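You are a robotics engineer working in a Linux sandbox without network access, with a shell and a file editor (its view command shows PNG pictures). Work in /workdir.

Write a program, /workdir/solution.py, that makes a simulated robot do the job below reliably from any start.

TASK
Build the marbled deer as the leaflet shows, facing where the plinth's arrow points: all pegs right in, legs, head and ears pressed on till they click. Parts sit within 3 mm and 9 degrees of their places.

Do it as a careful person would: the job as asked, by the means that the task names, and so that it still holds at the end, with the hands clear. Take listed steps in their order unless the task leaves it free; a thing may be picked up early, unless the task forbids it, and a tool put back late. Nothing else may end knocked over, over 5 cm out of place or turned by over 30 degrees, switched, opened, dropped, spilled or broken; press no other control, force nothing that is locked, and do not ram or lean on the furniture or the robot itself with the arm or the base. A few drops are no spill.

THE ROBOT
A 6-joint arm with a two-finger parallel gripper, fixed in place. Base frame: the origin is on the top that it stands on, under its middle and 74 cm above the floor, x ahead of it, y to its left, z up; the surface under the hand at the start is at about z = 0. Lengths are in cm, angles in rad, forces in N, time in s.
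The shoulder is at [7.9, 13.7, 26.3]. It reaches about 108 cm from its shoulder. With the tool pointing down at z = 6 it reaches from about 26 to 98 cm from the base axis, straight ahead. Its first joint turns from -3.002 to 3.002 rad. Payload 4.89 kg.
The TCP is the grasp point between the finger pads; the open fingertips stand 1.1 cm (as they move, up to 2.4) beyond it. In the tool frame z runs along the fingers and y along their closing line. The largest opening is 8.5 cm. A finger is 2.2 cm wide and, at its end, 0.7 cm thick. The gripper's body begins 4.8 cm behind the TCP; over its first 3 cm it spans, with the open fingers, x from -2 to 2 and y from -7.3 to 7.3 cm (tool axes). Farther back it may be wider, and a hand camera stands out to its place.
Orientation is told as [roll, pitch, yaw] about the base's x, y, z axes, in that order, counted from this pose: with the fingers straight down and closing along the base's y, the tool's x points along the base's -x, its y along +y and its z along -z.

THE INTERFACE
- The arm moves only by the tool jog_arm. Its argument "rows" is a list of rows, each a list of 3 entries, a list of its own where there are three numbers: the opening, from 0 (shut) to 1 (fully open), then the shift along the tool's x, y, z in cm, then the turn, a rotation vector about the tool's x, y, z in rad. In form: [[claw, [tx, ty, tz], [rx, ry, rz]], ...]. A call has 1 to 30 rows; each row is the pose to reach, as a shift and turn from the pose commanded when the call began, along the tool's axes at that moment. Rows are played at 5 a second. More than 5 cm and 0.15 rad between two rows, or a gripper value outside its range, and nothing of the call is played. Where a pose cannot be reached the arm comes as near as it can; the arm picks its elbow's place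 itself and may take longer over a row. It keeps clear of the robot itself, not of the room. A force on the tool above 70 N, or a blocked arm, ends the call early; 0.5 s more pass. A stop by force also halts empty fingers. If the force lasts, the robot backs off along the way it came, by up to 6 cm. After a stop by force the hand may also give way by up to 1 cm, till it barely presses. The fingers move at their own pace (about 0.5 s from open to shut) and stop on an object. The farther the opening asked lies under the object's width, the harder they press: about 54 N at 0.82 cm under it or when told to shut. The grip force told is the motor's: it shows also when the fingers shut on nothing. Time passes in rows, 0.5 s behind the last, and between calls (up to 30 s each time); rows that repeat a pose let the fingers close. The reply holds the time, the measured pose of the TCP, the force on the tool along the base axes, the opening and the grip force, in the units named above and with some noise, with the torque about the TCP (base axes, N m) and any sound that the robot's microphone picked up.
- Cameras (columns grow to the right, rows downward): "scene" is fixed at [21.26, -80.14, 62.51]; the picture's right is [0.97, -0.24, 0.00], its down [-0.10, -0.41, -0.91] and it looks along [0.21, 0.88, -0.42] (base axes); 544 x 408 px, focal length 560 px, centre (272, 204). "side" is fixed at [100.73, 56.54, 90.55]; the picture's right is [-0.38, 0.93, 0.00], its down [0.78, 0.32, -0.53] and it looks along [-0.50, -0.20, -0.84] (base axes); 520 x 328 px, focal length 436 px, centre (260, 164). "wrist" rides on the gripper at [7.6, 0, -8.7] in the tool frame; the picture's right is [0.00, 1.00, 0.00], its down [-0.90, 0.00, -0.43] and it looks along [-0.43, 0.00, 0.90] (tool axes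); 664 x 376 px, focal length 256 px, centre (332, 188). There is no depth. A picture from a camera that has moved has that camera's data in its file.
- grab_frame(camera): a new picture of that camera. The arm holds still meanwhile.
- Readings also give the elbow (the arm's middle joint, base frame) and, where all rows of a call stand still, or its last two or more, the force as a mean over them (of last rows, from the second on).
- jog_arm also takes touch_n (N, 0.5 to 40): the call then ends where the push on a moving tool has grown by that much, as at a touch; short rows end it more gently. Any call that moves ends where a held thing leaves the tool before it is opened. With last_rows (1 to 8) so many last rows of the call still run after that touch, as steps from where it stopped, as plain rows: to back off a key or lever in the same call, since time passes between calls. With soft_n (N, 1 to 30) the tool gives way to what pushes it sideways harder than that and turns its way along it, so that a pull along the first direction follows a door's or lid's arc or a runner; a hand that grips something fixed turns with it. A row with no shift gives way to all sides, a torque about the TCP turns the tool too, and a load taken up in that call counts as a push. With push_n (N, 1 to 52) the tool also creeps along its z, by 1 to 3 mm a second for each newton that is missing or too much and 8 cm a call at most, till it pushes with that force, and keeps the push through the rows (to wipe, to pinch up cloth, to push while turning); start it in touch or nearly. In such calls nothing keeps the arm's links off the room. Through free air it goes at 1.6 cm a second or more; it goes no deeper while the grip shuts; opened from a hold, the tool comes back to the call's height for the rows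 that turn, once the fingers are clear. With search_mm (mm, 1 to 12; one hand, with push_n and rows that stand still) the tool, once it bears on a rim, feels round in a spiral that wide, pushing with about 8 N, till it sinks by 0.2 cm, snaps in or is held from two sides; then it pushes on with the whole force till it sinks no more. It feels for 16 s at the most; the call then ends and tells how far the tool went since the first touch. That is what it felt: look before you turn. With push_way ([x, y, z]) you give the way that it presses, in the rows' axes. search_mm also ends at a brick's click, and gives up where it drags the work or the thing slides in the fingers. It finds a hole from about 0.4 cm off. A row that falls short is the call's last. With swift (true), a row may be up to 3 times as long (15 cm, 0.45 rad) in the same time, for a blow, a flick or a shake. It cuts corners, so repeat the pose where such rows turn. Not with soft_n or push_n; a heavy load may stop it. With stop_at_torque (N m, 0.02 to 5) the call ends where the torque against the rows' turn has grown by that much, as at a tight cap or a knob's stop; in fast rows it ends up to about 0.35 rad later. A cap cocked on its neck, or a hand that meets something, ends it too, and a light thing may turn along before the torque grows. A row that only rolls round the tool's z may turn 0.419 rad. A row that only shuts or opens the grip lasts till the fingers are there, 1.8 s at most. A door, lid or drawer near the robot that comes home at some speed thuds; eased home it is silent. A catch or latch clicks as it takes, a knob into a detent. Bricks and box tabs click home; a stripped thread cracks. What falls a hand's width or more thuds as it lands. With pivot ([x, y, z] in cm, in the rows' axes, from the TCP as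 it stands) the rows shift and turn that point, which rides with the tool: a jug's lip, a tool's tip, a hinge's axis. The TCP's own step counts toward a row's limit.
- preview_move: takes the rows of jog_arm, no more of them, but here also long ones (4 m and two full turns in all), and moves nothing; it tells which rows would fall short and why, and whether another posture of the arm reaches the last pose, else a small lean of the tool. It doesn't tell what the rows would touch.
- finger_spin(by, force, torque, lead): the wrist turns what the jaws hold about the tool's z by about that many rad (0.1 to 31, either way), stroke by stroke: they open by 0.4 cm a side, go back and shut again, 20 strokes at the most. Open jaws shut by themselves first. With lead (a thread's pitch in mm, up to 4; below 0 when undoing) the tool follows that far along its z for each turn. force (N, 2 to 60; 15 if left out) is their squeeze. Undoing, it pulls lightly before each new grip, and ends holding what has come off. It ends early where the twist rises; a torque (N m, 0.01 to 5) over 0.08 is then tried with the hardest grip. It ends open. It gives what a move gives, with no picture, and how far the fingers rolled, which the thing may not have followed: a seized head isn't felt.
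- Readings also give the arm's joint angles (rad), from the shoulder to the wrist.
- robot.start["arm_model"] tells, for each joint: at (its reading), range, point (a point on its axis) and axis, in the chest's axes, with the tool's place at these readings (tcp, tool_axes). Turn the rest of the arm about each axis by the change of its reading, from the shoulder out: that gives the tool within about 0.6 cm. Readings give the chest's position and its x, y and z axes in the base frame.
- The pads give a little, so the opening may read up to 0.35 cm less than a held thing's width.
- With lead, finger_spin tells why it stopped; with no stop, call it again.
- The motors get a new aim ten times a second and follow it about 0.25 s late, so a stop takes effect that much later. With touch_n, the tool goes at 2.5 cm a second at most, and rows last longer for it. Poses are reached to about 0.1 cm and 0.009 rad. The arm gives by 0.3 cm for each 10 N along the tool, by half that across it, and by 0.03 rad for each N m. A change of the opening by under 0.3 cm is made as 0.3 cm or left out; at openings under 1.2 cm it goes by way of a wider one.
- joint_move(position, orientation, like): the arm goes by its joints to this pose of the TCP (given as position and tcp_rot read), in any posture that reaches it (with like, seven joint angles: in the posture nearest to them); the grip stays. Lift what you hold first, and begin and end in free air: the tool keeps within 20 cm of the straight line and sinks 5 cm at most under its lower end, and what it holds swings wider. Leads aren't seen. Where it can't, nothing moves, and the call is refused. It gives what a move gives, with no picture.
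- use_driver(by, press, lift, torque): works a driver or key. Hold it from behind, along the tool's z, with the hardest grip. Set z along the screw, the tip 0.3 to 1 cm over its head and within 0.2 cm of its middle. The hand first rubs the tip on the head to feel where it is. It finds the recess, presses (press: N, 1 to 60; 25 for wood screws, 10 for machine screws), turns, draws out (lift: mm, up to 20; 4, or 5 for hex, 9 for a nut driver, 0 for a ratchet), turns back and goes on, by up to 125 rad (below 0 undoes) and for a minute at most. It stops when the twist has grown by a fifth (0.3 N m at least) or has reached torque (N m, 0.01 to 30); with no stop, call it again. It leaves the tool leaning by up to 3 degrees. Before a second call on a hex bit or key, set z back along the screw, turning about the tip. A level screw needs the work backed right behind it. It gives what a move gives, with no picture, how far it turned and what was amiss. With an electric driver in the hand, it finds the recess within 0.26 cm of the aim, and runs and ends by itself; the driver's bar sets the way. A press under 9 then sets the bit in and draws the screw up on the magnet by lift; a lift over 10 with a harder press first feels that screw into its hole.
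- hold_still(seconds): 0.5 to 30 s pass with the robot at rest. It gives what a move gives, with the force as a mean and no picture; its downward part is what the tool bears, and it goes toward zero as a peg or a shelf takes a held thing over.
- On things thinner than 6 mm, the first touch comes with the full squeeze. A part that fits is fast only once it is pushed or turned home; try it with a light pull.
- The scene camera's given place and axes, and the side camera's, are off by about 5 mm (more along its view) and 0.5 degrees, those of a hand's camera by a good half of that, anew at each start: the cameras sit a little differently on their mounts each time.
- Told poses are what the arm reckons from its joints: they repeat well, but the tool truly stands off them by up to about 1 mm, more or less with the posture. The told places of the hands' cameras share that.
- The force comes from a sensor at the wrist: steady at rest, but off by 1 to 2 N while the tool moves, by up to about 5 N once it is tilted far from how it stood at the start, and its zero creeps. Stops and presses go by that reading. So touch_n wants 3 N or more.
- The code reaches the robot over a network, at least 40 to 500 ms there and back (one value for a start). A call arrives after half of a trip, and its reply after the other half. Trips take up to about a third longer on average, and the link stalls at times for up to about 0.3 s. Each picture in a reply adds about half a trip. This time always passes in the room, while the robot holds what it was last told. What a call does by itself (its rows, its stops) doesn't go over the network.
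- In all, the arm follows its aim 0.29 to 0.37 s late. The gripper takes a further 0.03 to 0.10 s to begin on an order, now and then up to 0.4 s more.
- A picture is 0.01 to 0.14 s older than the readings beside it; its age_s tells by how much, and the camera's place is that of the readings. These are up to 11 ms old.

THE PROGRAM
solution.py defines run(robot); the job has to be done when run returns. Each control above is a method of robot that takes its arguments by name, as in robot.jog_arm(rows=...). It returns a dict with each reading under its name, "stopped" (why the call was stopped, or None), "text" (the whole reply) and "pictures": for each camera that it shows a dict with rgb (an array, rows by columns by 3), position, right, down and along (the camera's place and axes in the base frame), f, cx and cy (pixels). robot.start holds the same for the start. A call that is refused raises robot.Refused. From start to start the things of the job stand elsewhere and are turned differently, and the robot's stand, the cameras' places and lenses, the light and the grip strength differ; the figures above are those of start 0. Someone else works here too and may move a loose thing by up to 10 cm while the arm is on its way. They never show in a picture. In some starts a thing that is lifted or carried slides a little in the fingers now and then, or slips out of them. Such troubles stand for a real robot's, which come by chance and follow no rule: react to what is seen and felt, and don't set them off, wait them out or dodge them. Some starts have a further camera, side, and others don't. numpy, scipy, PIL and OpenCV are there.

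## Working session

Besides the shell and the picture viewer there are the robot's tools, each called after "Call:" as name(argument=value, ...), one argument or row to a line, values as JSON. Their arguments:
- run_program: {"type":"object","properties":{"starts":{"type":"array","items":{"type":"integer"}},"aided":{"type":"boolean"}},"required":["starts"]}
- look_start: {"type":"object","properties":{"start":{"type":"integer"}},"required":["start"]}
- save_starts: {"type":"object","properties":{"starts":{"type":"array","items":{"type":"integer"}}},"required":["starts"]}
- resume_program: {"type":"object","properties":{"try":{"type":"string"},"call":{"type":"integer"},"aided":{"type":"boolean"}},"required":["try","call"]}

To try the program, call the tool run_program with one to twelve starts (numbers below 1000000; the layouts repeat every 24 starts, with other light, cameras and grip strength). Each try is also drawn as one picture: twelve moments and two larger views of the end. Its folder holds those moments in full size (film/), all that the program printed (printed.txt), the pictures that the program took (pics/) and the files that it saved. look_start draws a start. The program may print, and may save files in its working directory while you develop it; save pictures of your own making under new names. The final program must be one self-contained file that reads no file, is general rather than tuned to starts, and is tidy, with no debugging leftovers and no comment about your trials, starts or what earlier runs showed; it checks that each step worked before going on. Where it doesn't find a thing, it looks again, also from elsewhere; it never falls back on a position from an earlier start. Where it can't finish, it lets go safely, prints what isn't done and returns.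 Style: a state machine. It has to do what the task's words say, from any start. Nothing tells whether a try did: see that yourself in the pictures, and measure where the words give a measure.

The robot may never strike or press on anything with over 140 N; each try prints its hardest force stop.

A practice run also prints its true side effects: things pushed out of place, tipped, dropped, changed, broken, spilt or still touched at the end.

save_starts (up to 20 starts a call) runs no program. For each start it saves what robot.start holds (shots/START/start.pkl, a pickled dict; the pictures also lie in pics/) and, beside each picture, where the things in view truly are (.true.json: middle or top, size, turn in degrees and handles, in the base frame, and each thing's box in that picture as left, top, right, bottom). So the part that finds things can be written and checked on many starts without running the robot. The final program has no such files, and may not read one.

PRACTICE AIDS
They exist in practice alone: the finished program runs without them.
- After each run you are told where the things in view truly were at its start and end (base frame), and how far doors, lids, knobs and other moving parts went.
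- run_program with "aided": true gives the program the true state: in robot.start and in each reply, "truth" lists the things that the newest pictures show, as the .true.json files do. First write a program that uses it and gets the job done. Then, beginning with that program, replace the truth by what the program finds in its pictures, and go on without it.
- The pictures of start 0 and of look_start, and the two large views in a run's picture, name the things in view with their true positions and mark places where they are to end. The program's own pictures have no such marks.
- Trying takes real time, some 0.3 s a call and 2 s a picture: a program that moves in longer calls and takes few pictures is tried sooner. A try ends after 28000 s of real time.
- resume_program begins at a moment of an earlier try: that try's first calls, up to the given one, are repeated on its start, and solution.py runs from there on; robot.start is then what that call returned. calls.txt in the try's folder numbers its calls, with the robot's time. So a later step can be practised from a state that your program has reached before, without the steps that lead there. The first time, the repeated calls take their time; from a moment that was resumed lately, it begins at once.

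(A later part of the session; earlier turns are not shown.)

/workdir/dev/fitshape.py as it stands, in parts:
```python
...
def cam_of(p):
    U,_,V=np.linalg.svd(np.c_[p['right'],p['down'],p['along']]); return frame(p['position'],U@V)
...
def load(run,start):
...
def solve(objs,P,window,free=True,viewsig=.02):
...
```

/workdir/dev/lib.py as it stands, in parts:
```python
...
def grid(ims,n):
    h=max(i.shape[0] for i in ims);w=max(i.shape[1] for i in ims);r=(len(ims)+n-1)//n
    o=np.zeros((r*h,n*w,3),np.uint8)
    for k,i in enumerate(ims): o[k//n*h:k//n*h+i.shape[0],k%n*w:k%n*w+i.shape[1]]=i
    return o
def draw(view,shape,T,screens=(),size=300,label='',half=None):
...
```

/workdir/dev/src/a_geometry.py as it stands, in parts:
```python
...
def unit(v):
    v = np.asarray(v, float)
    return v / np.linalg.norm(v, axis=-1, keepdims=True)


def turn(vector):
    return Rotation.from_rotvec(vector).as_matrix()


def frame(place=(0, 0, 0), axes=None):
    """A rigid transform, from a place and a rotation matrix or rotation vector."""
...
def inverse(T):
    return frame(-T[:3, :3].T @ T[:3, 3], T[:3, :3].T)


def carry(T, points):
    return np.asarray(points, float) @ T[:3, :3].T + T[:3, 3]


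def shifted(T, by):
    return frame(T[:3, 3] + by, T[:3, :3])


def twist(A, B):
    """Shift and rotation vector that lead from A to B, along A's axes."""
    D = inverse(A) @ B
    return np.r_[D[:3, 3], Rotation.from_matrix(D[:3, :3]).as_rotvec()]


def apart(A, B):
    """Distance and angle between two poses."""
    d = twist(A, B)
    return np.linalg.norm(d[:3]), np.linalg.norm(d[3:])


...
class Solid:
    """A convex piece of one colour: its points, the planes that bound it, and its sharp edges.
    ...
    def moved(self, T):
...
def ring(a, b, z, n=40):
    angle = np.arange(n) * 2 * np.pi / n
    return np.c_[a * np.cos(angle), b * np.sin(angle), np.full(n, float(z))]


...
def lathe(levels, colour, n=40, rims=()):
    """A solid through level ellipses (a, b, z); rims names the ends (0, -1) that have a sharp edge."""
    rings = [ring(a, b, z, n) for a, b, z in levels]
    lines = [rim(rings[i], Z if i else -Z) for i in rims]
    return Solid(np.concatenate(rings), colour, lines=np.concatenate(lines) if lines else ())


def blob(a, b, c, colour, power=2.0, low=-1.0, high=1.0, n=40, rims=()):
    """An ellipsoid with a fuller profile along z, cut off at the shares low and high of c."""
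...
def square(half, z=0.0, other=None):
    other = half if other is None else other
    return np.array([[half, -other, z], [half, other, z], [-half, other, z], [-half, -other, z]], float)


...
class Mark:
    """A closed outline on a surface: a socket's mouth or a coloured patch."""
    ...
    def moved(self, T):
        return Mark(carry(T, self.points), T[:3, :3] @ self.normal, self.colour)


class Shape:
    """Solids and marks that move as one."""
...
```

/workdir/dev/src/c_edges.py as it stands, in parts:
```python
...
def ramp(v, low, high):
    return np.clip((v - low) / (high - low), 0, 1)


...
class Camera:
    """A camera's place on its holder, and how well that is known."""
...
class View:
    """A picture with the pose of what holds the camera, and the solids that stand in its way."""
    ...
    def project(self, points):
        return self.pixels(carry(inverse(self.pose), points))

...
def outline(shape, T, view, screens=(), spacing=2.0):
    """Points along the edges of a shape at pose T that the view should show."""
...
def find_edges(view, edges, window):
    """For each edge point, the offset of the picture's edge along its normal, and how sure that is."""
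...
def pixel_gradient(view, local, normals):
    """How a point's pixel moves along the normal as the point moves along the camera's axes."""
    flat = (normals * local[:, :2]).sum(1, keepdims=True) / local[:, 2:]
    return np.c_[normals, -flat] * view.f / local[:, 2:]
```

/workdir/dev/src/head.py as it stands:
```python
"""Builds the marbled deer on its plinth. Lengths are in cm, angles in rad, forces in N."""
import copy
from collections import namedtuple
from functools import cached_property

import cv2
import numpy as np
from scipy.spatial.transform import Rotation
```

View /workdir/pics/o.png

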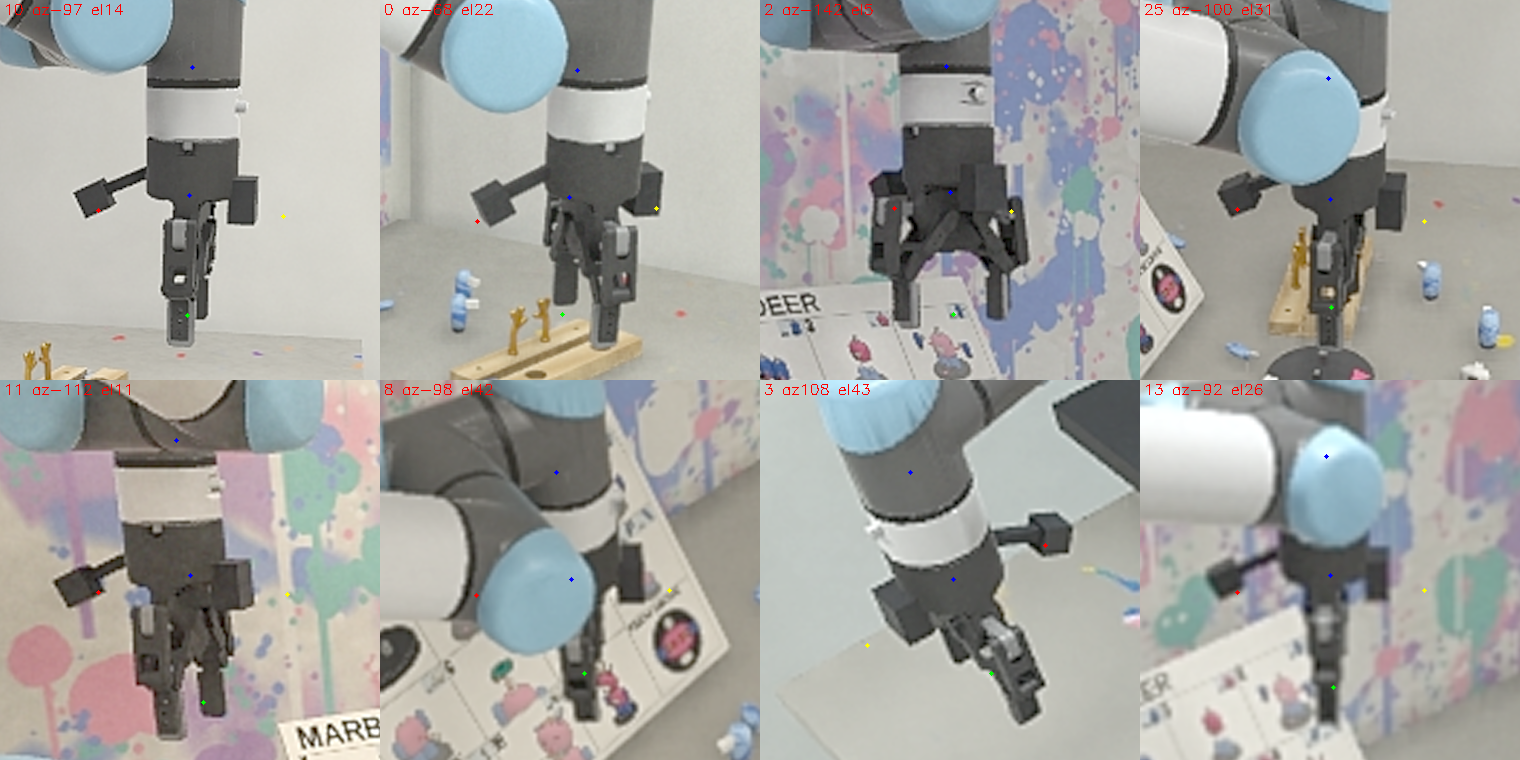

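```bash
cd /workdir
cd dev; cat > t.py <<'E'
from fitshape import *
# robot stand: top view of the plate region at several heights, and wall distance
ims=[]
for s in (0,3,5,17,19,18):
    d=pickle.load(open(f'../shots/{s}/start.pkl','rb')); p=d['pictures']['side']; v=View(p,cam_of(p),Camera(np.eye(4)))
    k=2; im=cv2.resize(p['rgb'][:,:,::-1],None,fx=k,fy=k,interpolation=cv2.INTER_CUBIC); im=(255*(im/255.)**.6).astype(np.uint8)
    for z,col in((10,(0,0,255)),(7,(0,255,0))):
        q=v.project(np.array([[18,-15,z],[18,15,z],[-18,15,z],[-18,-15,z]]))*k+.5
        cv2.polylines(im,[q.astype(int)],True,col,1,cv2.LINE_AA)
    c=(v.project(np.array([[0,0,12.]]))[0]*k).astype(int); x=int(np.clip(c[0]-220,0,600)); y=int(np.clip(c[1]-150,0,350))
    ims.append(im[y:y+300,x:x+440])
cv2.imwrite('../pics/o.png',grid(ims,3))
E
python3 t.py
```

```text
(no output)
```

View /workdir/pics/o.png

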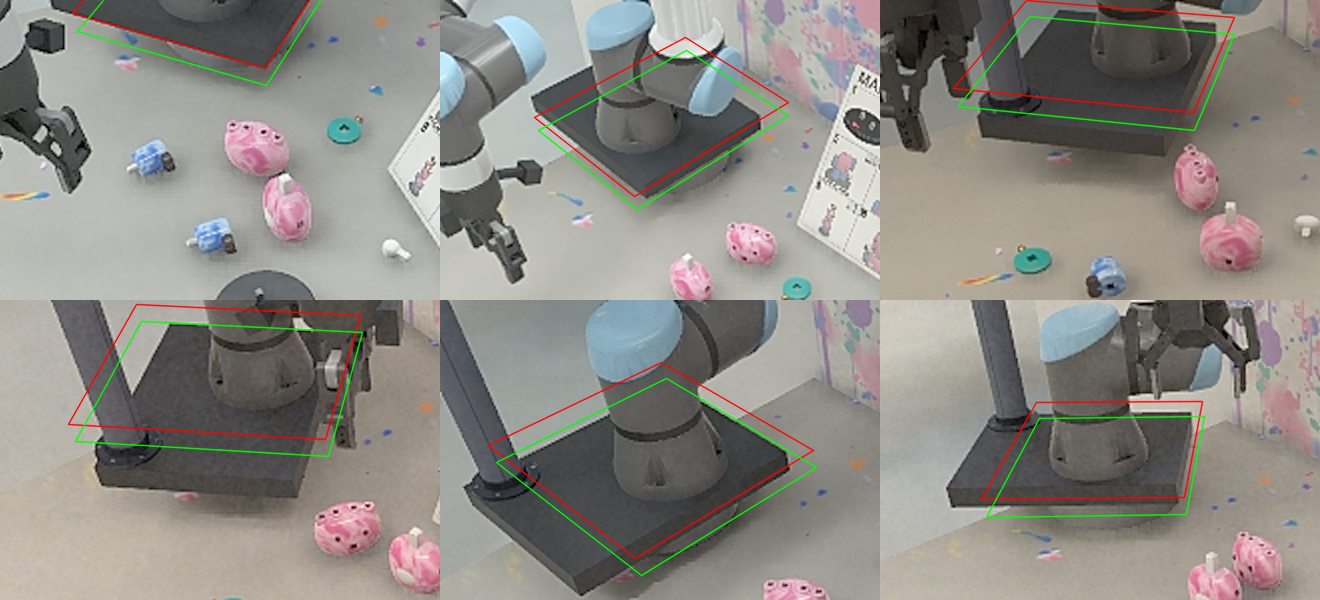

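```bash
cd /workdir/dev/src; cat > b_parts.py <<'E'
# ---------------------------------------------------------------- the parts
# Each is modelled as it stands in the deer: z up, its front toward -y.

def side_socket(size, middle, level, half, way):
    """The mouth of a level socket in a blob of this size (a, b, c, power) whose middle is at that height."""
    a, b, c, power = size
    across, deep = (a, b) if way[1] else (b, a)
    points = []
    for u, v in half * np.array([(1, -1), (1, 0), (1, 1), (0, 1), (-1, 1), (-1, 0), (-1, -1), (0, -1)]):
        full = (1 - abs((level + v - middle) / c) ** power) ** (2 / power)
        points.append(way * deep * np.sqrt(full - (u / across) ** 2) + np.cross(Z, way) * u + Z * (level + v))
    return Mark(points, way, "hole")


def soft_cylinder(radius, low, high, colour, edge=0.06):
    small = radius - edge
    return lathe([(small, small, low), (radius, radius, low + edge), (radius, radius, high - edge), (small, small, high)], colour, 24)


def plinth_shape():
    disc = lathe([(6.49, 6.49, 0), (6.49, 6.49, 1.26), (6.11, 6.11, 1.64)], "black", 64)
    pegs = [peg(0.45, 1.56, "black", root=0).at((side * 2.1, 0, 1.64)) for side in (-1, 1)]
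    return Shape([disc] + pegs, [Mark([[0, -5.94, 1.66], [1.34, -3.98, 1.66], [-1.34, -3.98, 1.66]], Z, "pink")])


def leg_shape():
    shin = blob(1.806, 2.013, 2.8, "blue", 4.24, -0.739, 0.822, rims=(0, -1)).at((0, 0, 2.07))
    pin = lathe([(0.5, 0.5, 4.37), (0.5, 0.5, 5.66), (0.4, 0.4, 5.76)], "white", 20)
    toes = [blob(0.76, 1.0, 0.7, "black", 4.7, -0.92, n=24).at((side * 0.68, -1.96, 0.645)) for side in (-1, 1)]
    return Shape([shin, pin] + toes, [Mark(square(0.464), -Z, "hole")])


def body_shape():
    size, middle = (4.11, 2.81, 4.0, 2.756), 2.88
    belly = ring(1.51, 1.243, 0, 16)
    belly = np.c_[belly[:, 0], -2.81 * np.sqrt(1 - (belly[:, 0] / 4.11) ** 2 - np.abs(belly[:, 1] / 4.0) ** 2.756), belly[:, 1] + 2.91]
    trunk = blob(*size[:3], "pink", size[3], -middle / size[2], n=48).at((0, 0, middle))
    sockets = [side_socket(size, middle, 2.19, 0.46, Y)] + [side_socket(size, middle, 4.29, 0.46, way) for way in (X, -X)]
    return Shape([trunk, peg(0.605, 2.55, "white").at((0, 0, 6.6))], sockets + [Mark(belly, -Y, "white")])


def head_shape():
    size, middle = (4.505, 2.9, 3.52, 2.77), 3.16
    solids = [blob(*size[:3], "pink", size[3], -middle / size[2], n=48).at((0, 0, middle))]
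    marks = [side_socket(size, middle, 2.4, 0.46, -Y)]
    for side in (-1, 1):
        for x, z in ((3.2, 6.515), (1.25, 6.77)):
            solids.append(soft_cylinder(0.835, z - 1.8, z, "pink", 0.08).at((side * x, 0, 0)))
            marks.append(Mark(square(0.364, z) + side * x * X, Z, "hole"))
        solids.append(blob(0.38, 0.295, 0.487, "black", n=16).at((side * 1.88, -2.523, 4.28)))
    return Shape(solids, marks)


def arm_shape():
    return Shape([blob(1.15, 1.293, 2.47, "blue", 2.97).at((0, 0, 2.783)),
                  peg(0.455, 1.556, "white").at((-1.1, 0, 3.973), -Y * np.pi / 2),
                  blob(0.885, 1.05, 0.776, "black", 3.13, -0.856, n=24).at((0, 0, 0.664))])


def muzzle_shape():
    return Shape([blob(1.796, 1.11, 1.356, "white", 2.87, -0.86).at((0, 0, 1.165)),
                  peg(0.455, 1.63, "white").at((0, 1.0, 1.17), -X * np.pi / 2),
                  blob(0.634, 0.372, 0.441, "black", n=24).at((0, -1.012, 1.567))])


def tail_shape():
    return Shape([blob(1.104, 1.259, 1.16, "white", 2.465, -0.673).at((0, 0, 0.781)),
                  peg(0.455, 1.64, "white").at((0, -1.1, 0.973), X * np.pi / 2)])


def collar_shape():
    disc = lathe([(2.49, 2.49, 0), (2.49, 2.49, 0.55)], "teal", 48, rims=(0, -1))
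    bell = blob(0.583, 0.583, 0.583, "gold", low=-0.7, n=24).at((0, -2.906, 0.42))
    return Shape([disc, bell], [Mark(square(0.626, 0.55), Z, "gap"), Mark(square(0.626), -Z, "gap")])


def leaf_frame(side):
    return frame((side * 1.195, 0, 1.715), side * 0.73 * Y)


def ear_shape(side):
    leaf = leaf_frame(side)
    patch = ring(0.537, 1.28, 0, 16)
    return Shape([blob(1.055, 0.61, 1.99, "blue").moved(leaf), peg(0.356, 1.13, "white", root=0).at(axes=X * np.pi),
                  soft_cylinder(0.653, 0, 0.68, "blue"), blob(0.6, 0.22, 1.35, "white", n=24).at((0, -0.45, 0.12)).moved(leaf)],
                 [Mark(np.c_[patch[:, 0], np.full(16, -0.515), patch[:, 1] + 0.25], -Y, "white").moved(leaf)])


def antler_shape():
    rods = [((0, 0.55), (0, 2.97), 0.482), ((0, 2.97), (1.217, 5.64), 0.492),
            ((0.05, 3.368), (2.018, 4.126), 0.409), ((0.643, 4.02), (-0.283, 5.642), 0.412)]
    solids = [rod((a[0], 0, a[1]), (b[0], 0, b[1]), radius, "gold") for a, b, radius in rods]
    return Shape([solids[0], peg(0.356, 1.2, "white", root=0).at(axes=X * np.pi), soft_cylinder(0.68, 0, 0.5, "gold")] + solids[1:])


def block_shape():
    rails = [Solid(box((-12, front, 0), (12, back, top), "wood").points, "wood", BOX_FACES,
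                   rim(np.array([[12, front, top], [12, back, top], [-12, back, top], [-12, front, top]]), Z))
             for front, back, top in ((-5.19, -1.19, 2.36), (1.32, 5.32, 1.96))]
    return Shape(rails, [Mark(ring(1.372, 1.372, 2.36, 24) + (side * 6, -3.19, 0), Z, "hole") for side in (-1, 1)])


def leaflet_shape():
    profile = [(-9.84, 0), (5.3, 26.1), (5.6, 25.9), (-9.3, 0)]
    faces = np.r_[BOX_FACES, [unit([0, -1, 0.58]), unit([0, 1, -0.58])]]
    return Shape([Solid([(x, y, z) for x in (-21, 21) for y, z in profile], "white", faces)])


SHAPES = {"plinth": plinth_shape(), "leg": leg_shape(), "body": body_shape(), "head": head_shape(), "arm": arm_shape(),
          "muzzle": muzzle_shape(), "tail": tail_shape(), "collar": collar_shape(), "left ear": ear_shape(1),
          "right ear": ear_shape(-1), "antler": antler_shape(), "block": block_shape(), "leaflet": leaflet_shape()}

# A step puts a part of that kind at its seat on the part of an earlier step. It goes in along way
# (the part's axes), for depth cm from where peg and socket meet; some parts click at the end.
Step = namedtuple("Step", "name kind onto seat way depth clicks")
HALF_TURN = Z * np.pi
STEPS = [
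    Step("left leg", "leg", "plinth", frame((2.1, 0, 1.64)), -Z, 1.56, True),
    Step("right leg", "leg", "plinth", frame((-2.1, 0, 1.64)), -Z, 1.56, True),
    Step("body", "body", "plinth", frame((0, 0, 6.01)), -Z, 1.39, False),
    Step("left arm", "arm", "body", frame((5.25, 0, 0.317)), -X, 1.45, False),
    Step("right arm", "arm", "body", frame((-5.25, 0, 0.317), HALF_TURN), -X, 1.45, False),
    Step("tail", "tail", "body", frame((0, 4.07, 1.217)), -Y, 1.48, False),
    Step("collar", "collar", "body", frame((0, 0, 6.85)), -Z, 2.3, False),
    Step("head", "head", "body", frame((0, 0, 7.42)), -Z, 1.73, True),
    Step("left ear", "left ear", "head", frame((3.2, 0, 6.515)), -Z, 1.13, True),
    Step("right ear", "right ear", "head", frame((-3.2, 0, 6.515)), -Z, 1.13, True),
    Step("left antler", "antler", "head", frame((1.25, 0, 6.77)), -Z, 1.2, False),
    Step("right antler", "antler", "head", frame((-1.25, 0, 6.77), HALF_TURN), -Z, 1.2, False),
    Step("muzzle", "muzzle", "head", frame((0, -4.0, 1.23)), Y, 1.52, False),
]
E
cat > d_fit.py <<'E'
Fit = namedtuple("Fit", "pose score spread seen")
WIDE, NEAR, FINE = (8, 6, 4, 3, 2, 1.5, 1, 1), (4, 3, 2, 1.5, 1, 1), (2, 1.5, 1, 1)
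EDGE_NOISE, VIEW_NOISE = 1.0, 0.015


def weights(offsets, sure, window):
    return sure / (1 + (offsets / (0.3 + 0.4 * window)) ** 2) ** 2 / EDGE_NOISE ** 2


def drop_unknowns(H, g, spreads):
    """Takes the last unknowns, which have these spreads about zero, out of normal equations."""
    n = len(g) - len(spreads)
    gain = H[:n, n:] @ np.linalg.inv(H[n:, n:] + np.diag(1 / np.square(spreads)))
    return H[:n, :n] - gain @ H[n:, :n], g[:n] - gain @ g[n:]


def fit(shape, start, views, spread, windows=NEAR, screens=(), axes=np.eye(3), prior=None, pivot=None, spacing=2.0):
    """The pose at which the shape's edges lie best on those of the pictures.

    spread tells how far it may be from prior: three shifts of the pivot and three turns, along axes.
    The score is the share of the edges that the pictures bear out.
    """
    prior = start if prior is None else prior
    pivot = shape.middle if pivot is None else pivot
    T, hold = start, 1 / np.square(spread)
    for window in windows:
        centre = carry(T, pivot)
        H, g, hits, seen = np.zeros((7, 7)), np.zeros(7), 0.0, 0.0
        for view in views:
            edges = outline(shape, T, view, screens, spacing * (1.5 if window > 2 else 1))
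            if len(edges.points) < 4:
                continue
            offsets, sure = find_edges(view, edges, window)
            world, pose = carry(T, edges.points), view.pose
            slope = pixel_gradient(view, carry(inverse(pose), world), edges.normals) @ pose[:3, :3].T
            swell = np.where(edges.crease, 0.0, 1.0)
            J = np.c_[slope @ axes, np.cross(world - centre, slope) @ axes, swell, slope]
            w = weights(offsets, sure, window)
            dH, dg = drop_unknowns(J.T @ (J * w[:, None]), J.T @ (w * offsets), [VIEW_NOISE if len(views) > 1 else 1e-4] * 3)
            H, g = H + dH, g + dg
            hits += (ramp(sure, 0.1, 0.4) * ramp(np.abs(offsets), 1.5, 0.7))[~edges.crease].sum()
            seen += swell.sum()
        H, g = drop_unknowns(H, g, [0.15])
        back = np.r_[(carry(prior, pivot) - centre) @ axes, Rotation.from_matrix(prior[:3, :3] @ T[:3, :3].T).as_rotvec() @ axes]
        H = H + np.diag(hold)
        change = np.linalg.solve(H, g + hold * back)
        R = turn(axes @ change[3:])
        T = frame(centre + axes @ change[:3] - R @ centre, R) @ T
    return Fit(T, hits / max(seen, 1), np.sqrt(np.diag(np.linalg.inv(H))), seen)


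def calibrate(camera, targets, windows):
    """Finds the camera's true place on the hand. targets: [shape, pose, views, spread of the pose]."""
    for window in windows:
        H, g, back = np.diag([4.0] * 3 + [1e4] * 3), np.zeros(6), []
        for shape, T, views, spread in targets:
            A, b = np.zeros((12, 12)), np.zeros(12)
            for view in views:
                edges = outline(shape, T, view)
                offsets, sure = find_edges(view, edges, window)
                C = inverse(view.pose) @ T
                local = carry(C, edges.points)
                slope = pixel_gradient(view, local, edges.normals)
                own = slope @ C[:3, :3]
                J = np.c_[-slope, -np.cross(local, slope), own, np.cross(edges.points, own), slope]
                w = weights(offsets, sure, window)
                dA, db = drop_unknowns(J.T @ (J * w[:, None]), J.T @ (w * offsets), [VIEW_NOISE] * 3)
                A, b = A + dA, b + db
            dH, dg = drop_unknowns(A, b, spread)
            H, g = H + dH, g + dg
            back.append((A[6:, 6:] + np.diag(1 / np.square(spread)), A[6:, :6], b[6:]))
        change = np.linalg.solve(H, g)
        camera.mount = camera.mount @ frame(change[:3], change[3:])
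        for target, (own, mixed, b) in zip(targets, back):
            step = np.linalg.solve(own, b - mixed @ change)
            target[1] = target[1] @ frame(step[:3], step[3:])
E
cat > e_arm.py <<'E'
# ---------------------------------------------------------------- the arm's shape and reach

BASE = np.array([6.0, 0.0, 26.3])
UPPER_ARM, FOREARM, SIDE_STEP, WRIST_LINK, HAND_LENGTH = 42.5, 39.2, 13.4, 10.0, 24.2
JOINT_LOW = np.array([-2.9, -1.55, 0.2, -1.05, 0.33, -3.0])
JOINT_HIGH = np.array([2.9, 1.9, 2.78, 4.65, 2.8, 3.0])
HAND_DOWN = np.diag([-1.0, 1.0, -1.0])
FLANGE = np.array([[-1.0, 0, 0], [0, 0, 1], [0, 1, 0]])
FULL_WIDTH = 8.5
STAND = [box((-21, -20, 0), (16.5, 14.5, 10.2), "black"), box((-19.5, -19, 0), (-12.5, -12, 150), "black")]


def about(axis, angles):
    return turn(np.asarray(angles)[..., None] * axis)


def joints(T):
    """Joint angles (elbow up) for one or many hand poses; NaN where it is out of reach."""
    R = T[..., :3, :3]
    wrist = T[..., :3, 3] - HAND_LENGTH * R[..., 2] - BASE
    with np.errstate(invalid="ignore"):
        out = np.sqrt(wrist[..., 0] ** 2 + wrist[..., 1] ** 2 - SIDE_STEP ** 2)
        q1 = np.arctan2(wrist[..., 1], wrist[..., 0]) - np.arctan2(SIDE_STEP, np.nan_to_num(out))
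        R = about(Z, -q1) @ R
        q5 = np.arccos(np.clip(R[..., 1, 2], -1, 1))
        pitch = np.arctan2(-R[..., 0, 2], -R[..., 2, 2])
        x, z = out - WRIST_LINK * np.cos(pitch), wrist[..., 2] + WRIST_LINK * np.sin(pitch)
        q3 = np.arccos((x * x + z * z - UPPER_ARM ** 2 - FOREARM ** 2) / (2 * UPPER_ARM * FOREARM))
    q2 = np.arctan2(x, z) - np.arctan2(FOREARM * np.sin(q3), UPPER_ARM + FOREARM * np.cos(q3))
    roll = about(X, q5) @ about(Y, -pitch) @ R @ FLANGE.T
    return np.stack([q1, q2, q3, q2 + q3 - pitch, q5, np.arctan2(roll[..., 0, 2], roll[..., 0, 0])], -1)


def links(q):
    """For rows of joint angles: hand poses, and shoulder, elbow (two sides) and the three wrist points."""
    swing, pitch = about(Z, q[:, 0]), about(Y, q[:, 1] + q[:, 2] - q[:, 3])
    elbow = about(Y, q[:, 1]) @ (UPPER_ARM * Z)
    wrist = elbow + about(Y, q[:, 1] + q[:, 2]) @ (FOREARM * Z)
    side = SIDE_STEP * Y
    points = np.stack([side + 0 * elbow, elbow + side, elbow, wrist, wrist + side, wrist + side + pitch @ (WRIST_LINK * X)], 1)
    points = BASE + points @ swing.transpose(0, 2, 1)
    T = np.tile(np.eye(4), (len(q), 1, 1))
    T[:, :3, :3] = swing @ pitch @ about(X, -q[:, 4]) @ about(Y, q[:, 5]) @ FLANGE
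    T[:, :3, 3] = points[:, 5] + HAND_LENGTH * T[:, :3, 2]
    return T, points


def tip_reach(width):
    """How far the fingertips stand beyond the TCP: they swing forward as they close."""
    return np.sqrt(5.75 ** 2 - (width / 2 - 0.57) ** 2) - 3.3


@lru_cache(None)
def finger_balls(width):
    """Balls (x, y, z, radius) that fill the two pads, and those that fill the rest of the hand."""
    tip, half = tip_reach(width), width / 2
    pad = [(x * (0.8 if z < 0.5 else 1), half + 0.35, tip - z, 0.35) for x in (-0.75, 0, 0.75) for z in (0.35, 0.9, 1.6, 2.4, 3.3)]
    rest = [(0, half + 0.7, tip - 1.3, 0.5), (0, half + 0.95, tip - 2.3, 0.75), (0, half + 1.4, tip - 3.5, 1.1), (0, half + 2.3, tip - 5.1, 1.2)]
    for share in (0, 0.4, 0.8):
        y, z = (1 - share) * np.array([half + 0.75, tip - 4.45]) + share * np.array([1.3, -7.75])
        rest += [(x, y, z, 0.75) for x in (-1.25, 0, 1.25)]
    rest += [(0, half / 2 + 3.6, tip / 2 - 7.4, 1.7), (0, 2.0, -6.9, 2.0), (0, 2.4, -9.2, 2.7)]
    pad, rest = (np.r_[balls, np.array(balls) * [1, -1, 1, 1]] for balls in (pad, rest))
    body = [(0, 0, -6.9, 2.1), (8.1, 0, -9.7, 2.4), (5.5, 0, -11.2, 1.3), (-4.5, 0, -9.6, 2.8)]
    return pad, np.r_[rest, body, [(0, 0, z, 4.4) for z in (-12.5, -15.5, -18.5, -21.5)]]


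def hand_balls(width):
    return np.concatenate(finger_balls(round(width, 1)))


def pad_shape(width):
    tip, solids = tip_reach(width) + 0.12, []
    for side in (-1, 1):
        inner, outer = side * (width / 2 + 0.034), side * (width / 2 + 0.7)
        corners = ((1.09, tip - 3.73), (1.09, tip - 0.56), (0.97, tip - 0.17), (0.69, tip))
        lines = [[(1.09, inner, tip - 0.56), (1.09, inner, tip - 3.73), X, -side * Y], [(1.09, outer, tip - 0.56), (1.09, outer, tip - 3.73), X, X],
                 [(1.09, inner, tip - 3.73), (1.09, outer, tip - 3.73), X, X]]
        points = [(u * x, y, z) for u in (-1, 1) for y in (inner, outer) for x, z in corners]
        solids.append(Solid(points, "black", BOX_FACES, lines).at((-0.04, 0, 0)))
    return Shape(solids)


def finger_screens(width):
    """What the hand hides from its own camera."""
    tip = tip_reach(width)
    back = [(0.8, 0.7, 0.3), (0.8, 1.1, 0.7), (1.4, 2.1, 3.0), (1.4, 0.1, 3.7), (2.0, 3.3, 5.0), (2.0, 0.0, 4.2), (2.0, 3.3, 7.0), (2.0, 0.0, 7.0)]
    backs = [Solid([(u * x, side * (width / 2 + y), tip - z) for u in (-1, 1) for x, y, z in back], "black") for side in (-1, 1)]
    return pad_shape(width).solids + backs + [box((-3, -7.3, -9), (3.3, 7.3, -5.0), "black")]


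def segment_gap(points, start, end):
    start, step = start[:, None], (end - start)[:, None]
    share = np.clip(((points - start) * step).sum(-1) / (step * step).sum(-1), 0, 1)
    return np.linalg.norm(points - start - share[..., None] * step, axis=-1)


def ball_gaps(centres, radii, solids, enough=4.0):
    """The least gap between each row of balls and the solids or the table."""
    least = np.minimum((centres[..., 2] - radii).min(1), enough)
    low, high = centres.min((0, 1)) - radii.max() - enough, centres.max((0, 1)) + radii.max() + enough
    for solid in solids:
        if (solid.middle + solid.radius < low).any() or (solid.middle - solid.radius > high).any():
            continue
        row, ball = np.nonzero(((centres - solid.middle) ** 2).sum(-1) < (solid.radius + radii + enough) ** 2)
        np.minimum.at(least, row, solid.gap(centres[row, ball]) - radii[ball])
    return least


def placed_balls(poses, balls):
    return balls[:, :3] @ poses[:, :3, :3].transpose(0, 2, 1) + poses[:, None, :3, 3]


def posture_margin(q):
    """How far, in cm, rows of joint angles keep the arm off itself; very low beyond the joints' ranges."""
    valid = ((q >= JOINT_LOW) & (q <= JOINT_HIGH)).all(1)
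    T, p = links(np.nan_to_num(q))
    hand = np.array([(0, 0, 0, 5.0), (0, 0, -7, 6.5), (8.1, 0, -9.7, 2.5), (0, 0, -13, 4.4), (0, 0, -19, 4.4)])
    centres = np.concatenate([placed_balls(T, hand), p[:, 4:]], 1)
    radii = np.r_[hand[:, 3], 5.5, 5.5]
    foot = np.broadcast_to(BASE, p[:, 0].shape)
    gaps = [segment_gap(centres, p[:, 0], p[:, 1]) - radii - 8.0, segment_gap(centres, foot * [1, 1, 0.3], foot) - radii - 9.0,
            segment_gap(centres[:, :5], p[:, 2], p[:, 3]) - radii[:5] - 5.5]
    return np.where(valid, np.concatenate(gaps, 1).min(1), -99.0)


def clearance(poses, balls, solids):
    """For hand poses: the least gap to the solids, with the arm's gaps counted 1.5 cm short."""
    poses = np.asarray(poses).reshape(-1, 4, 4)
    q = joints(poses)
    gap = np.minimum(posture_margin(q), 4.0)
    some = np.flatnonzero(gap > -50)
    if len(some):
        p = links(q[some])[1]
        chain = np.concatenate([np.linspace(p[:, a], p[:, b], n, axis=1) for a, b, n in ((0, 1, 6), (2, 3, 8), (3, 4, 3), (4, 5, 3))], 1)
        chain = np.concatenate([chain, 1.4 * p[:, 5:] - 0.4 * p[:, 4:5], 1.3 * p[:, 3:4] - 0.3 * p[:, 4:5]], 1)
        radii = np.r_[[8.0] * 6, [6.0] * 8, [5.6] * 6, 4.6, 5.0] + 1.5
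        gap[some] = np.min([gap[some], ball_gaps(chain[:, 2:], radii[2:], solids + STAND),
                            ball_gaps(placed_balls(poses[some], balls), balls[:, 3], solids + STAND)], 0)
    return gap


def straight(A, B, length=2.0, angle=0.1):
    """Poses on the straight way from A to B, without A."""
    d = twist(A, B)
    n = int(np.ceil(max(np.linalg.norm(d[:3]) / length, np.linalg.norm(d[3:]) / angle, 1e-6)))
    return [A @ frame(d[:3] * k / n, d[3:] * k / n) for k in range(1, n + 1)]


def by_joints(A, B):
    """Poses on the way from A to B on which the joints turn evenly and the height changes evenly."""
    qa, qb = joints(A), joints(B)
    if np.isnan(qa + qb).any():
        return None
    n = int(max(apart(A, B)[0] / 2.5, np.abs(qb - qa).max() / 0.08)) + 1
    poses = links(np.linspace(qa, qb, n + 1)[1:])[0]
    poses[:, :3, 3] = np.linspace(polar(A[:3, 3]), polar(B[:3, 3]), n + 1)[1:]
    radius, bearing = poses[:, 0, 3].copy(), poses[:, 1, 3].copy()
    poses[:, 0, 3], poses[:, 1, 3] = BASE[0] + radius * np.cos(bearing), radius * np.sin(bearing)
    return list(poses)


def polar(p):
    return np.array([np.hypot(p[0] - BASE[0], p[1]), np.arctan2(p[1], p[0] - BASE[0]), p[2]])


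def upright(T, height):
    """The hand pointing straight down over T, at that height, with its roll kept."""
    z = T[:3, 2]
    axis = np.cross(z, -Z)
    R = turn(axis / max(np.linalg.norm(axis), 1e-9) * np.arccos(np.clip(-z[2], -1, 1))) @ T[:3, :3]
    return frame((T[0, 3], T[1, 3], height), R)


def route(A, B, balls, solids):
    """Poses that lead from A to B clear of everything, or None."""
    ends = clearance([A, B], balls, solids)

    def clear(poses):
        places = np.array([T[:3, 3] for T in poses])
        from_ends = [end - 0.15 + 0.3 * np.linalg.norm(places - T[:3, 3], axis=1) for end, T in zip(ends, (A, B))]
        steps = np.abs(np.diff(joints(np.array([A] + poses)), axis=0))
        return (steps < 0.7).all() and (clearance(poses, balls, solids) >= np.minimum(np.min(from_ends, 0), 1.5)).all()

    def ways_out(T, height):
        lifted = shifted(T, Z * max(height - T[2, 3], 0))
        yield [lifted]
        backed = T @ frame(-Z * 5)
        yield [backed, shifted(backed, Z * max(height - backed[2, 3], 0))]
        radius, bearing, _ = polar(T[:3, 3])
        inward = np.array([np.cos(bearing), np.sin(bearing), 0]) * (np.clip(radius, 45, 70) - radius)
        yield [shifted(T, Z * 3 + inward * 0.1), shifted(upright(T, max(height, T[2, 3] + 4)), inward)]

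    if apart(A, B)[1] < 0.6 and clear(straight(A, B)):
        return straight(A, B)
    low = min(A[2, 3], B[2, 3])
    for height in low + np.array([0, 4, 8, 12, 17, 23, 30, 38, 46]):
        for out, back in itertools.product(ways_out(A, height), ways_out(B, height)):
            across = by_joints(out[-1], back[-1])
            if across is None:
                continue
            up, down = [A] + out, back[::-1] + [B]
            poses = sum(map(straight, up, up[1:]), []) + across + sum(map(straight, down, down[1:]), [])
            if clear(poses):
                return poses
    return None
E
sed -i 's/^from functools import cached_property/from functools import cached_property, lru_cache/; s/^import copy/import copy\nimport itertools/' head.py
cat > f_hand.py <<'E'
# ---------------------------------------------------------------- driving the robot

class Trouble(Exception):
    """A step did not go as planned."""


def tool_pose(reading):
    return frame(reading["position"], Rotation.from_euler("xyz", reading["tcp_rot"]).as_matrix() @ HAND_DOWN)


def camera_pose(picture):
    u, _, v = np.linalg.svd(np.c_[picture["right"], picture["down"], picture["along"]])
    return frame(picture["position"], u @ v)


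class Hand:
    """The robot's controls, in terms of hand poses in the base frame."""

    def __init__(self, robot):
        self.robot, self.reading = robot, robot.start
        self.pose = self.aim = tool_pose(robot.start)
        self.told_mount = inverse(self.pose) @ camera_pose(robot.start["pictures"]["wrist"])
        self.camera = Camera(self.told_mount.copy())
        self.opening = FULL_WIDTH
        self.clicks = 0

    @property
    def width(self):
        return float(np.clip(self.reading["width"], 0, FULL_WIDTH))

    @property
    def force(self):
        return np.array(self.reading["force"])

    def note(self, reading):
        self.reading, self.pose = reading, tool_pose(reading)
        self.clicks += "click" in reading["text"]

    def play(self, poses, rest=0, **options):
        """Goes through the poses and rests at the last; returns why it stopped early, or None."""
        poses = list(poses) + [poses[-1]] * rest
        while poses:
            rows, last = [], np.zeros(6)
            while poses and len(rows) < 30 and np.linalg.norm(last[3:]) < 1.5:
                goal = twist(self.aim, poses[0])
                n = int(np.ceil(max(np.linalg.norm(goal[:3] - last[:3]) / 4.8, np.linalg.norm(goal[3:] - last[3:]) / 0.145, 1e-6)))
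                last = last + (goal - last) / n
                rows.append([self.opening / FULL_WIDTH, last[:3].tolist(), last[3:].tolist()])
                poses = poses[n == 1:]
            self.note(self.robot.jog_arm(rows=rows, **options))
            self.aim = self.aim @ frame(last[:3], last[3:])
            short = "out of reach" in self.reading["text"]
            if self.reading["stopped"] or short or "push_n" in options:
                self.aim = self.pose
            if self.reading["stopped"] or short:
                return self.reading["stopped"] or "out of reach"
        return None

    def go(self, poses):
        """A move through free air."""
        stopped = self.play(poses)
        if stopped:
            raise Trouble(f"a move was cut short: {stopped}")
        if apart(self.aim, self.pose)[0] > 0.3:
            self.aim = self.pose

    def move(self, T, pace=2.0):
        self.go(straight(self.aim, T, pace))

    def settle(self, T, pace=1.0):
        """Goes to T and takes out what the arm falls short of it."""
        self.move(T, pace)
        for _ in range(2):
            distance, angle = apart(self.pose, T)
            if distance < 0.02 and angle < 0.003:
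                break
            self.go([T @ inverse(self.pose) @ self.aim])

    def set_opening(self, width, gently=False):
        width = float(np.clip(width, 0, FULL_WIDTH))
        if gently:
            steps = np.linspace(self.opening, width, int(abs(width - self.opening) / 0.35) + 2)[1:]
            self.note(self.robot.jog_arm(rows=[[w / FULL_WIDTH, [0, 0, 0], [0, 0, 0]] for w in steps[-28:]]))
        self.opening = width
        self.play([self.aim], rest=1)

    def look(self):
        picture = self.robot.grab_frame(camera="wrist")["pictures"]["wrist"]
        self.pose = camera_pose(picture) @ inverse(self.told_mount)
        return View(picture, self.pose, self.camera, [s.moved(self.pose) for s in finger_screens(self.width)])

    def look_from(self, name):
        picture = self.robot.grab_frame(camera=name)["pictures"][name]
        return View(picture, camera_pose(picture), Camera(np.eye(4)))


def from_hand(view):
    """The same picture, with the hand's axes as the world."""
    other, back = copy.copy(view), inverse(view.holder)
    other.holder, other.screens = np.eye(4), [s.moved(back) for s in view.screens]
    return other
E
cat > g_grasps.py <<'E'
# ---------------------------------------------------------------- grasps

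# hand: the hand's pose in the part's axes; width: the part's width between the pads; centre: the point between them
Grasp = namedtuple("Grasp", "hand width centre cost")


def pinches(kind):
    """The ways to pinch a part: the point between the pads, the closing line, and a cost."""
    def round_z(point, angles, cost):
        return [(point, turn(Z * np.radians(a)) @ X, cost) for a in angles]

    if kind == "leg":
        return [((0, 0, 2.7), Y, 0), ((0, 0, 2.4), X, 0.5)] + round_z((0, 0, 2.7), (30, 60, 120, 150), 2)
    if kind == "body":
        return [((0, 0, 8.3), Y, 0), ((0, 0, 8.3), X, 0), ((0, 0, 3.2), Y, 1.5)]
    if kind == "head":
        return [((0, 0, 3.4), Y, 0)]
    if kind == "arm":
        return [((0, 0, 3.6), Y, 0), ((0, 0, 2.8), Y, 1)] + round_z((0, 0, 2.1), (0, 20, 40, 140, 160), 2) + round_z((0, 0, 2.8), (70, 110), 2)
    if kind == "muzzle":
        return [((0, 0, 1.2), X, 0), ((0, 0, 1.2), Z, 1)]
    if kind == "tail":
        return [((0, 0, 0.85), X, 0), ((0, 0, 0.95), Z, 1)]
    if kind == "collar":
        return [((0, 0, 0.28), X, 0)] + round_z((0, 0, 0.28), (25, 50, 130, 155), 0.5)
    if kind == "antler":
        return [((0.55, 0, 4.5), Y, 0), ((0, 0, 1.9), X, 1), ((0, 0, 1.9), Y, 1)]
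    leaf = leaf_frame(1 if kind == "left ear" else -1)
    return [(carry(leaf, (0, 0, 0.1)), Y, 0), (carry(leaf, (0, 0, 0.1)), leaf[:3, 0], 0.5)]


@lru_cache(None)
def grasps(kind):
    """Every grasp of a part in which only the pads touch it."""
    shape, found = SHAPES[kind], []
    for centre, line, cost in pinches(kind):
        centre = np.array(centre, float)
        held = min(shape.solids, key=lambda solid: solid.gap(centre))
        reach = (held.points - centre) @ line
        width, centre = np.ptp(reach), centre + line * (reach.max() + reach.min()) / 2
        first = Z if abs(line[2]) < 0.5 else Y
        first = unit(first - line * (first @ line))
        pad, rest = finger_balls(round(width + 0.1, 1))
        for angle, sign, depth, aside in itertools.product(np.radians(np.arange(0, 360, 10)), (1, -1), (0.2, 0.45, 0.8, 1.2), (0, -0.4, 0.4)):
            z = turn(line * angle) @ first
            x = np.cross(sign * line, z)
            T = frame(centre + z * (depth - tip_reach(width)) + x * aside, np.c_[x, sign * line, z])
            gaps = [min(solid.gap(carry(T, balls[:, :3])).__sub__(balls[:, 3]).min() for solid in shape.solids) for balls in (pad, rest)]
            if gaps[0] > -0.06 and gaps[1] > 0.1:
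                found.append(Grasp(T, width, centre, cost + 0.9 * (1.2 - depth) ** 2 + 0.7 * abs(aside)))
    return found


def lean(poses):
    return np.arccos(np.clip(-poses[..., 2, 2], -1, 1))


def least_clearance(poses, moves, balls, solids, needed):
    """The least clearance of each pose over the moves; a pose is dropped once it has less than needed."""
    gap = np.full(len(poses), np.inf)
    for move in moves:
        some = np.flatnonzero(gap >= needed)
        if len(some):
            gap[some] = np.minimum(gap[some], clearance(move(poses[some]), balls, solids))
    return gap


def backed_off(distance):
    return lambda poses: poses @ frame(-Z * distance)


def offset_by(shift):
    return lambda poses: frame(shift) @ poses


def grasp_costs(options, part_pose, solids, play, moves, most_lean):
    """What it costs to hold a part at that pose with each grasp, having opened by play; inf where it can't be."""
    hands = part_pose @ np.array([g.hand for g in options])
    widths = np.round([g.width for g in options], 1)
    gap = np.full(len(options), -1.0)
    for width in set(widths):
        some = np.flatnonzero((widths == width) & (lean(hands) < most_lean))
        opened = min(width + play, FULL_WIDTH)
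        shut = least_clearance(hands[some], [backed_off(0)] + moves, hand_balls(width), solids, 0.08)
        gap[some] = shut
        some = some[shut >= 0.08]
        gap[some] = np.minimum(gap[some], least_clearance(hands[some], map(backed_off, (0, 1.2, 2.5, 4)), hand_balls(opened), solids, 0.08))
    q = np.nan_to_num(joints(hands))
    strain = 2 * ramp(q[:, 2], 0.6, 0.2) + ramp(np.abs(q[:, 4] - np.pi / 2), 0.9, 1.25) + ramp(np.abs(q[:, 5]), 2.8, 3.0)
    return np.where(gap >= 0.08, 1.2 * lean(hands) ** 2 + 1.5 * ramp(gap, 0.5, 0.0) ** 2 + strain, np.inf)


def pick_costs(options, pose, solids, play):
    return grasp_costs(options, pose, solids, play, [offset_by(Z * 1.5), offset_by(Z * 3)], 1.05)


def seat_costs(options, pose, step, solids):
    out = -pose[:3, :3] @ step.way
    return grasp_costs(options, pose, solids, 0.8, [offset_by(out * (step.depth + d)) for d in (0, 2)], 1.65)
E
cd ..; cat > t.py <<'E'
from lib import *
d=pickle.load(open('../shots/5/start.pkl','rb')); T=tool_pose(d); q=joints(T); print(q,d['joint angles'],links(q[None])[0][0]-T)
for k in 'leg,body,head,arm,muzzle,tail,collar,left ear,antler'.split(','):
    t=time.time(); g=grasps(k); print(k,len(g),set(np.round([x.width for x in g],2).tolist()),round(time.time()-t,2))
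q=joints(frame([-6.08, 35.64, 24.69],Rotation.from_euler('xyz',[-0.005, -0.656, 3.021]).as_matrix()@HAND_DOWN)); print(q,posture_margin(q[None]))
E
python3 t.py
```

```text
[-1.804  0.219  1.582  1.801  1.571 -1.804] [-1.805, 0.218, 0.0, 1.583, 1.801, 1.571, -1.803] [[ 0.  0.  0.  0.]
 [-0.  0. -0.  0.]
 [-0. -0.  0. -0.]
 [ 0.  0.  0.  0.]]
leg 3648 {3.71, 3.93, 3.61, 4.03} 0.7
body 1728 {1.21, 5.62} 0.21
head 864 {5.79} 0.18
arm 6112 {2.59, 2.3, 2.33, 2.55, 2.42} 0.82
muzzle 1728 {2.52, 3.59} 0.17
tail 1728 {1.94, 2.21} 0.14
collar 3884 {4.98} 0.35
left ear 1590 {1.22, 2.11} 0.22
antler 1768 {0.98, 0.96} 0.45
[ 1.088 -0.284  2.41   1.865  0.962 -2.014] [9.755]
```

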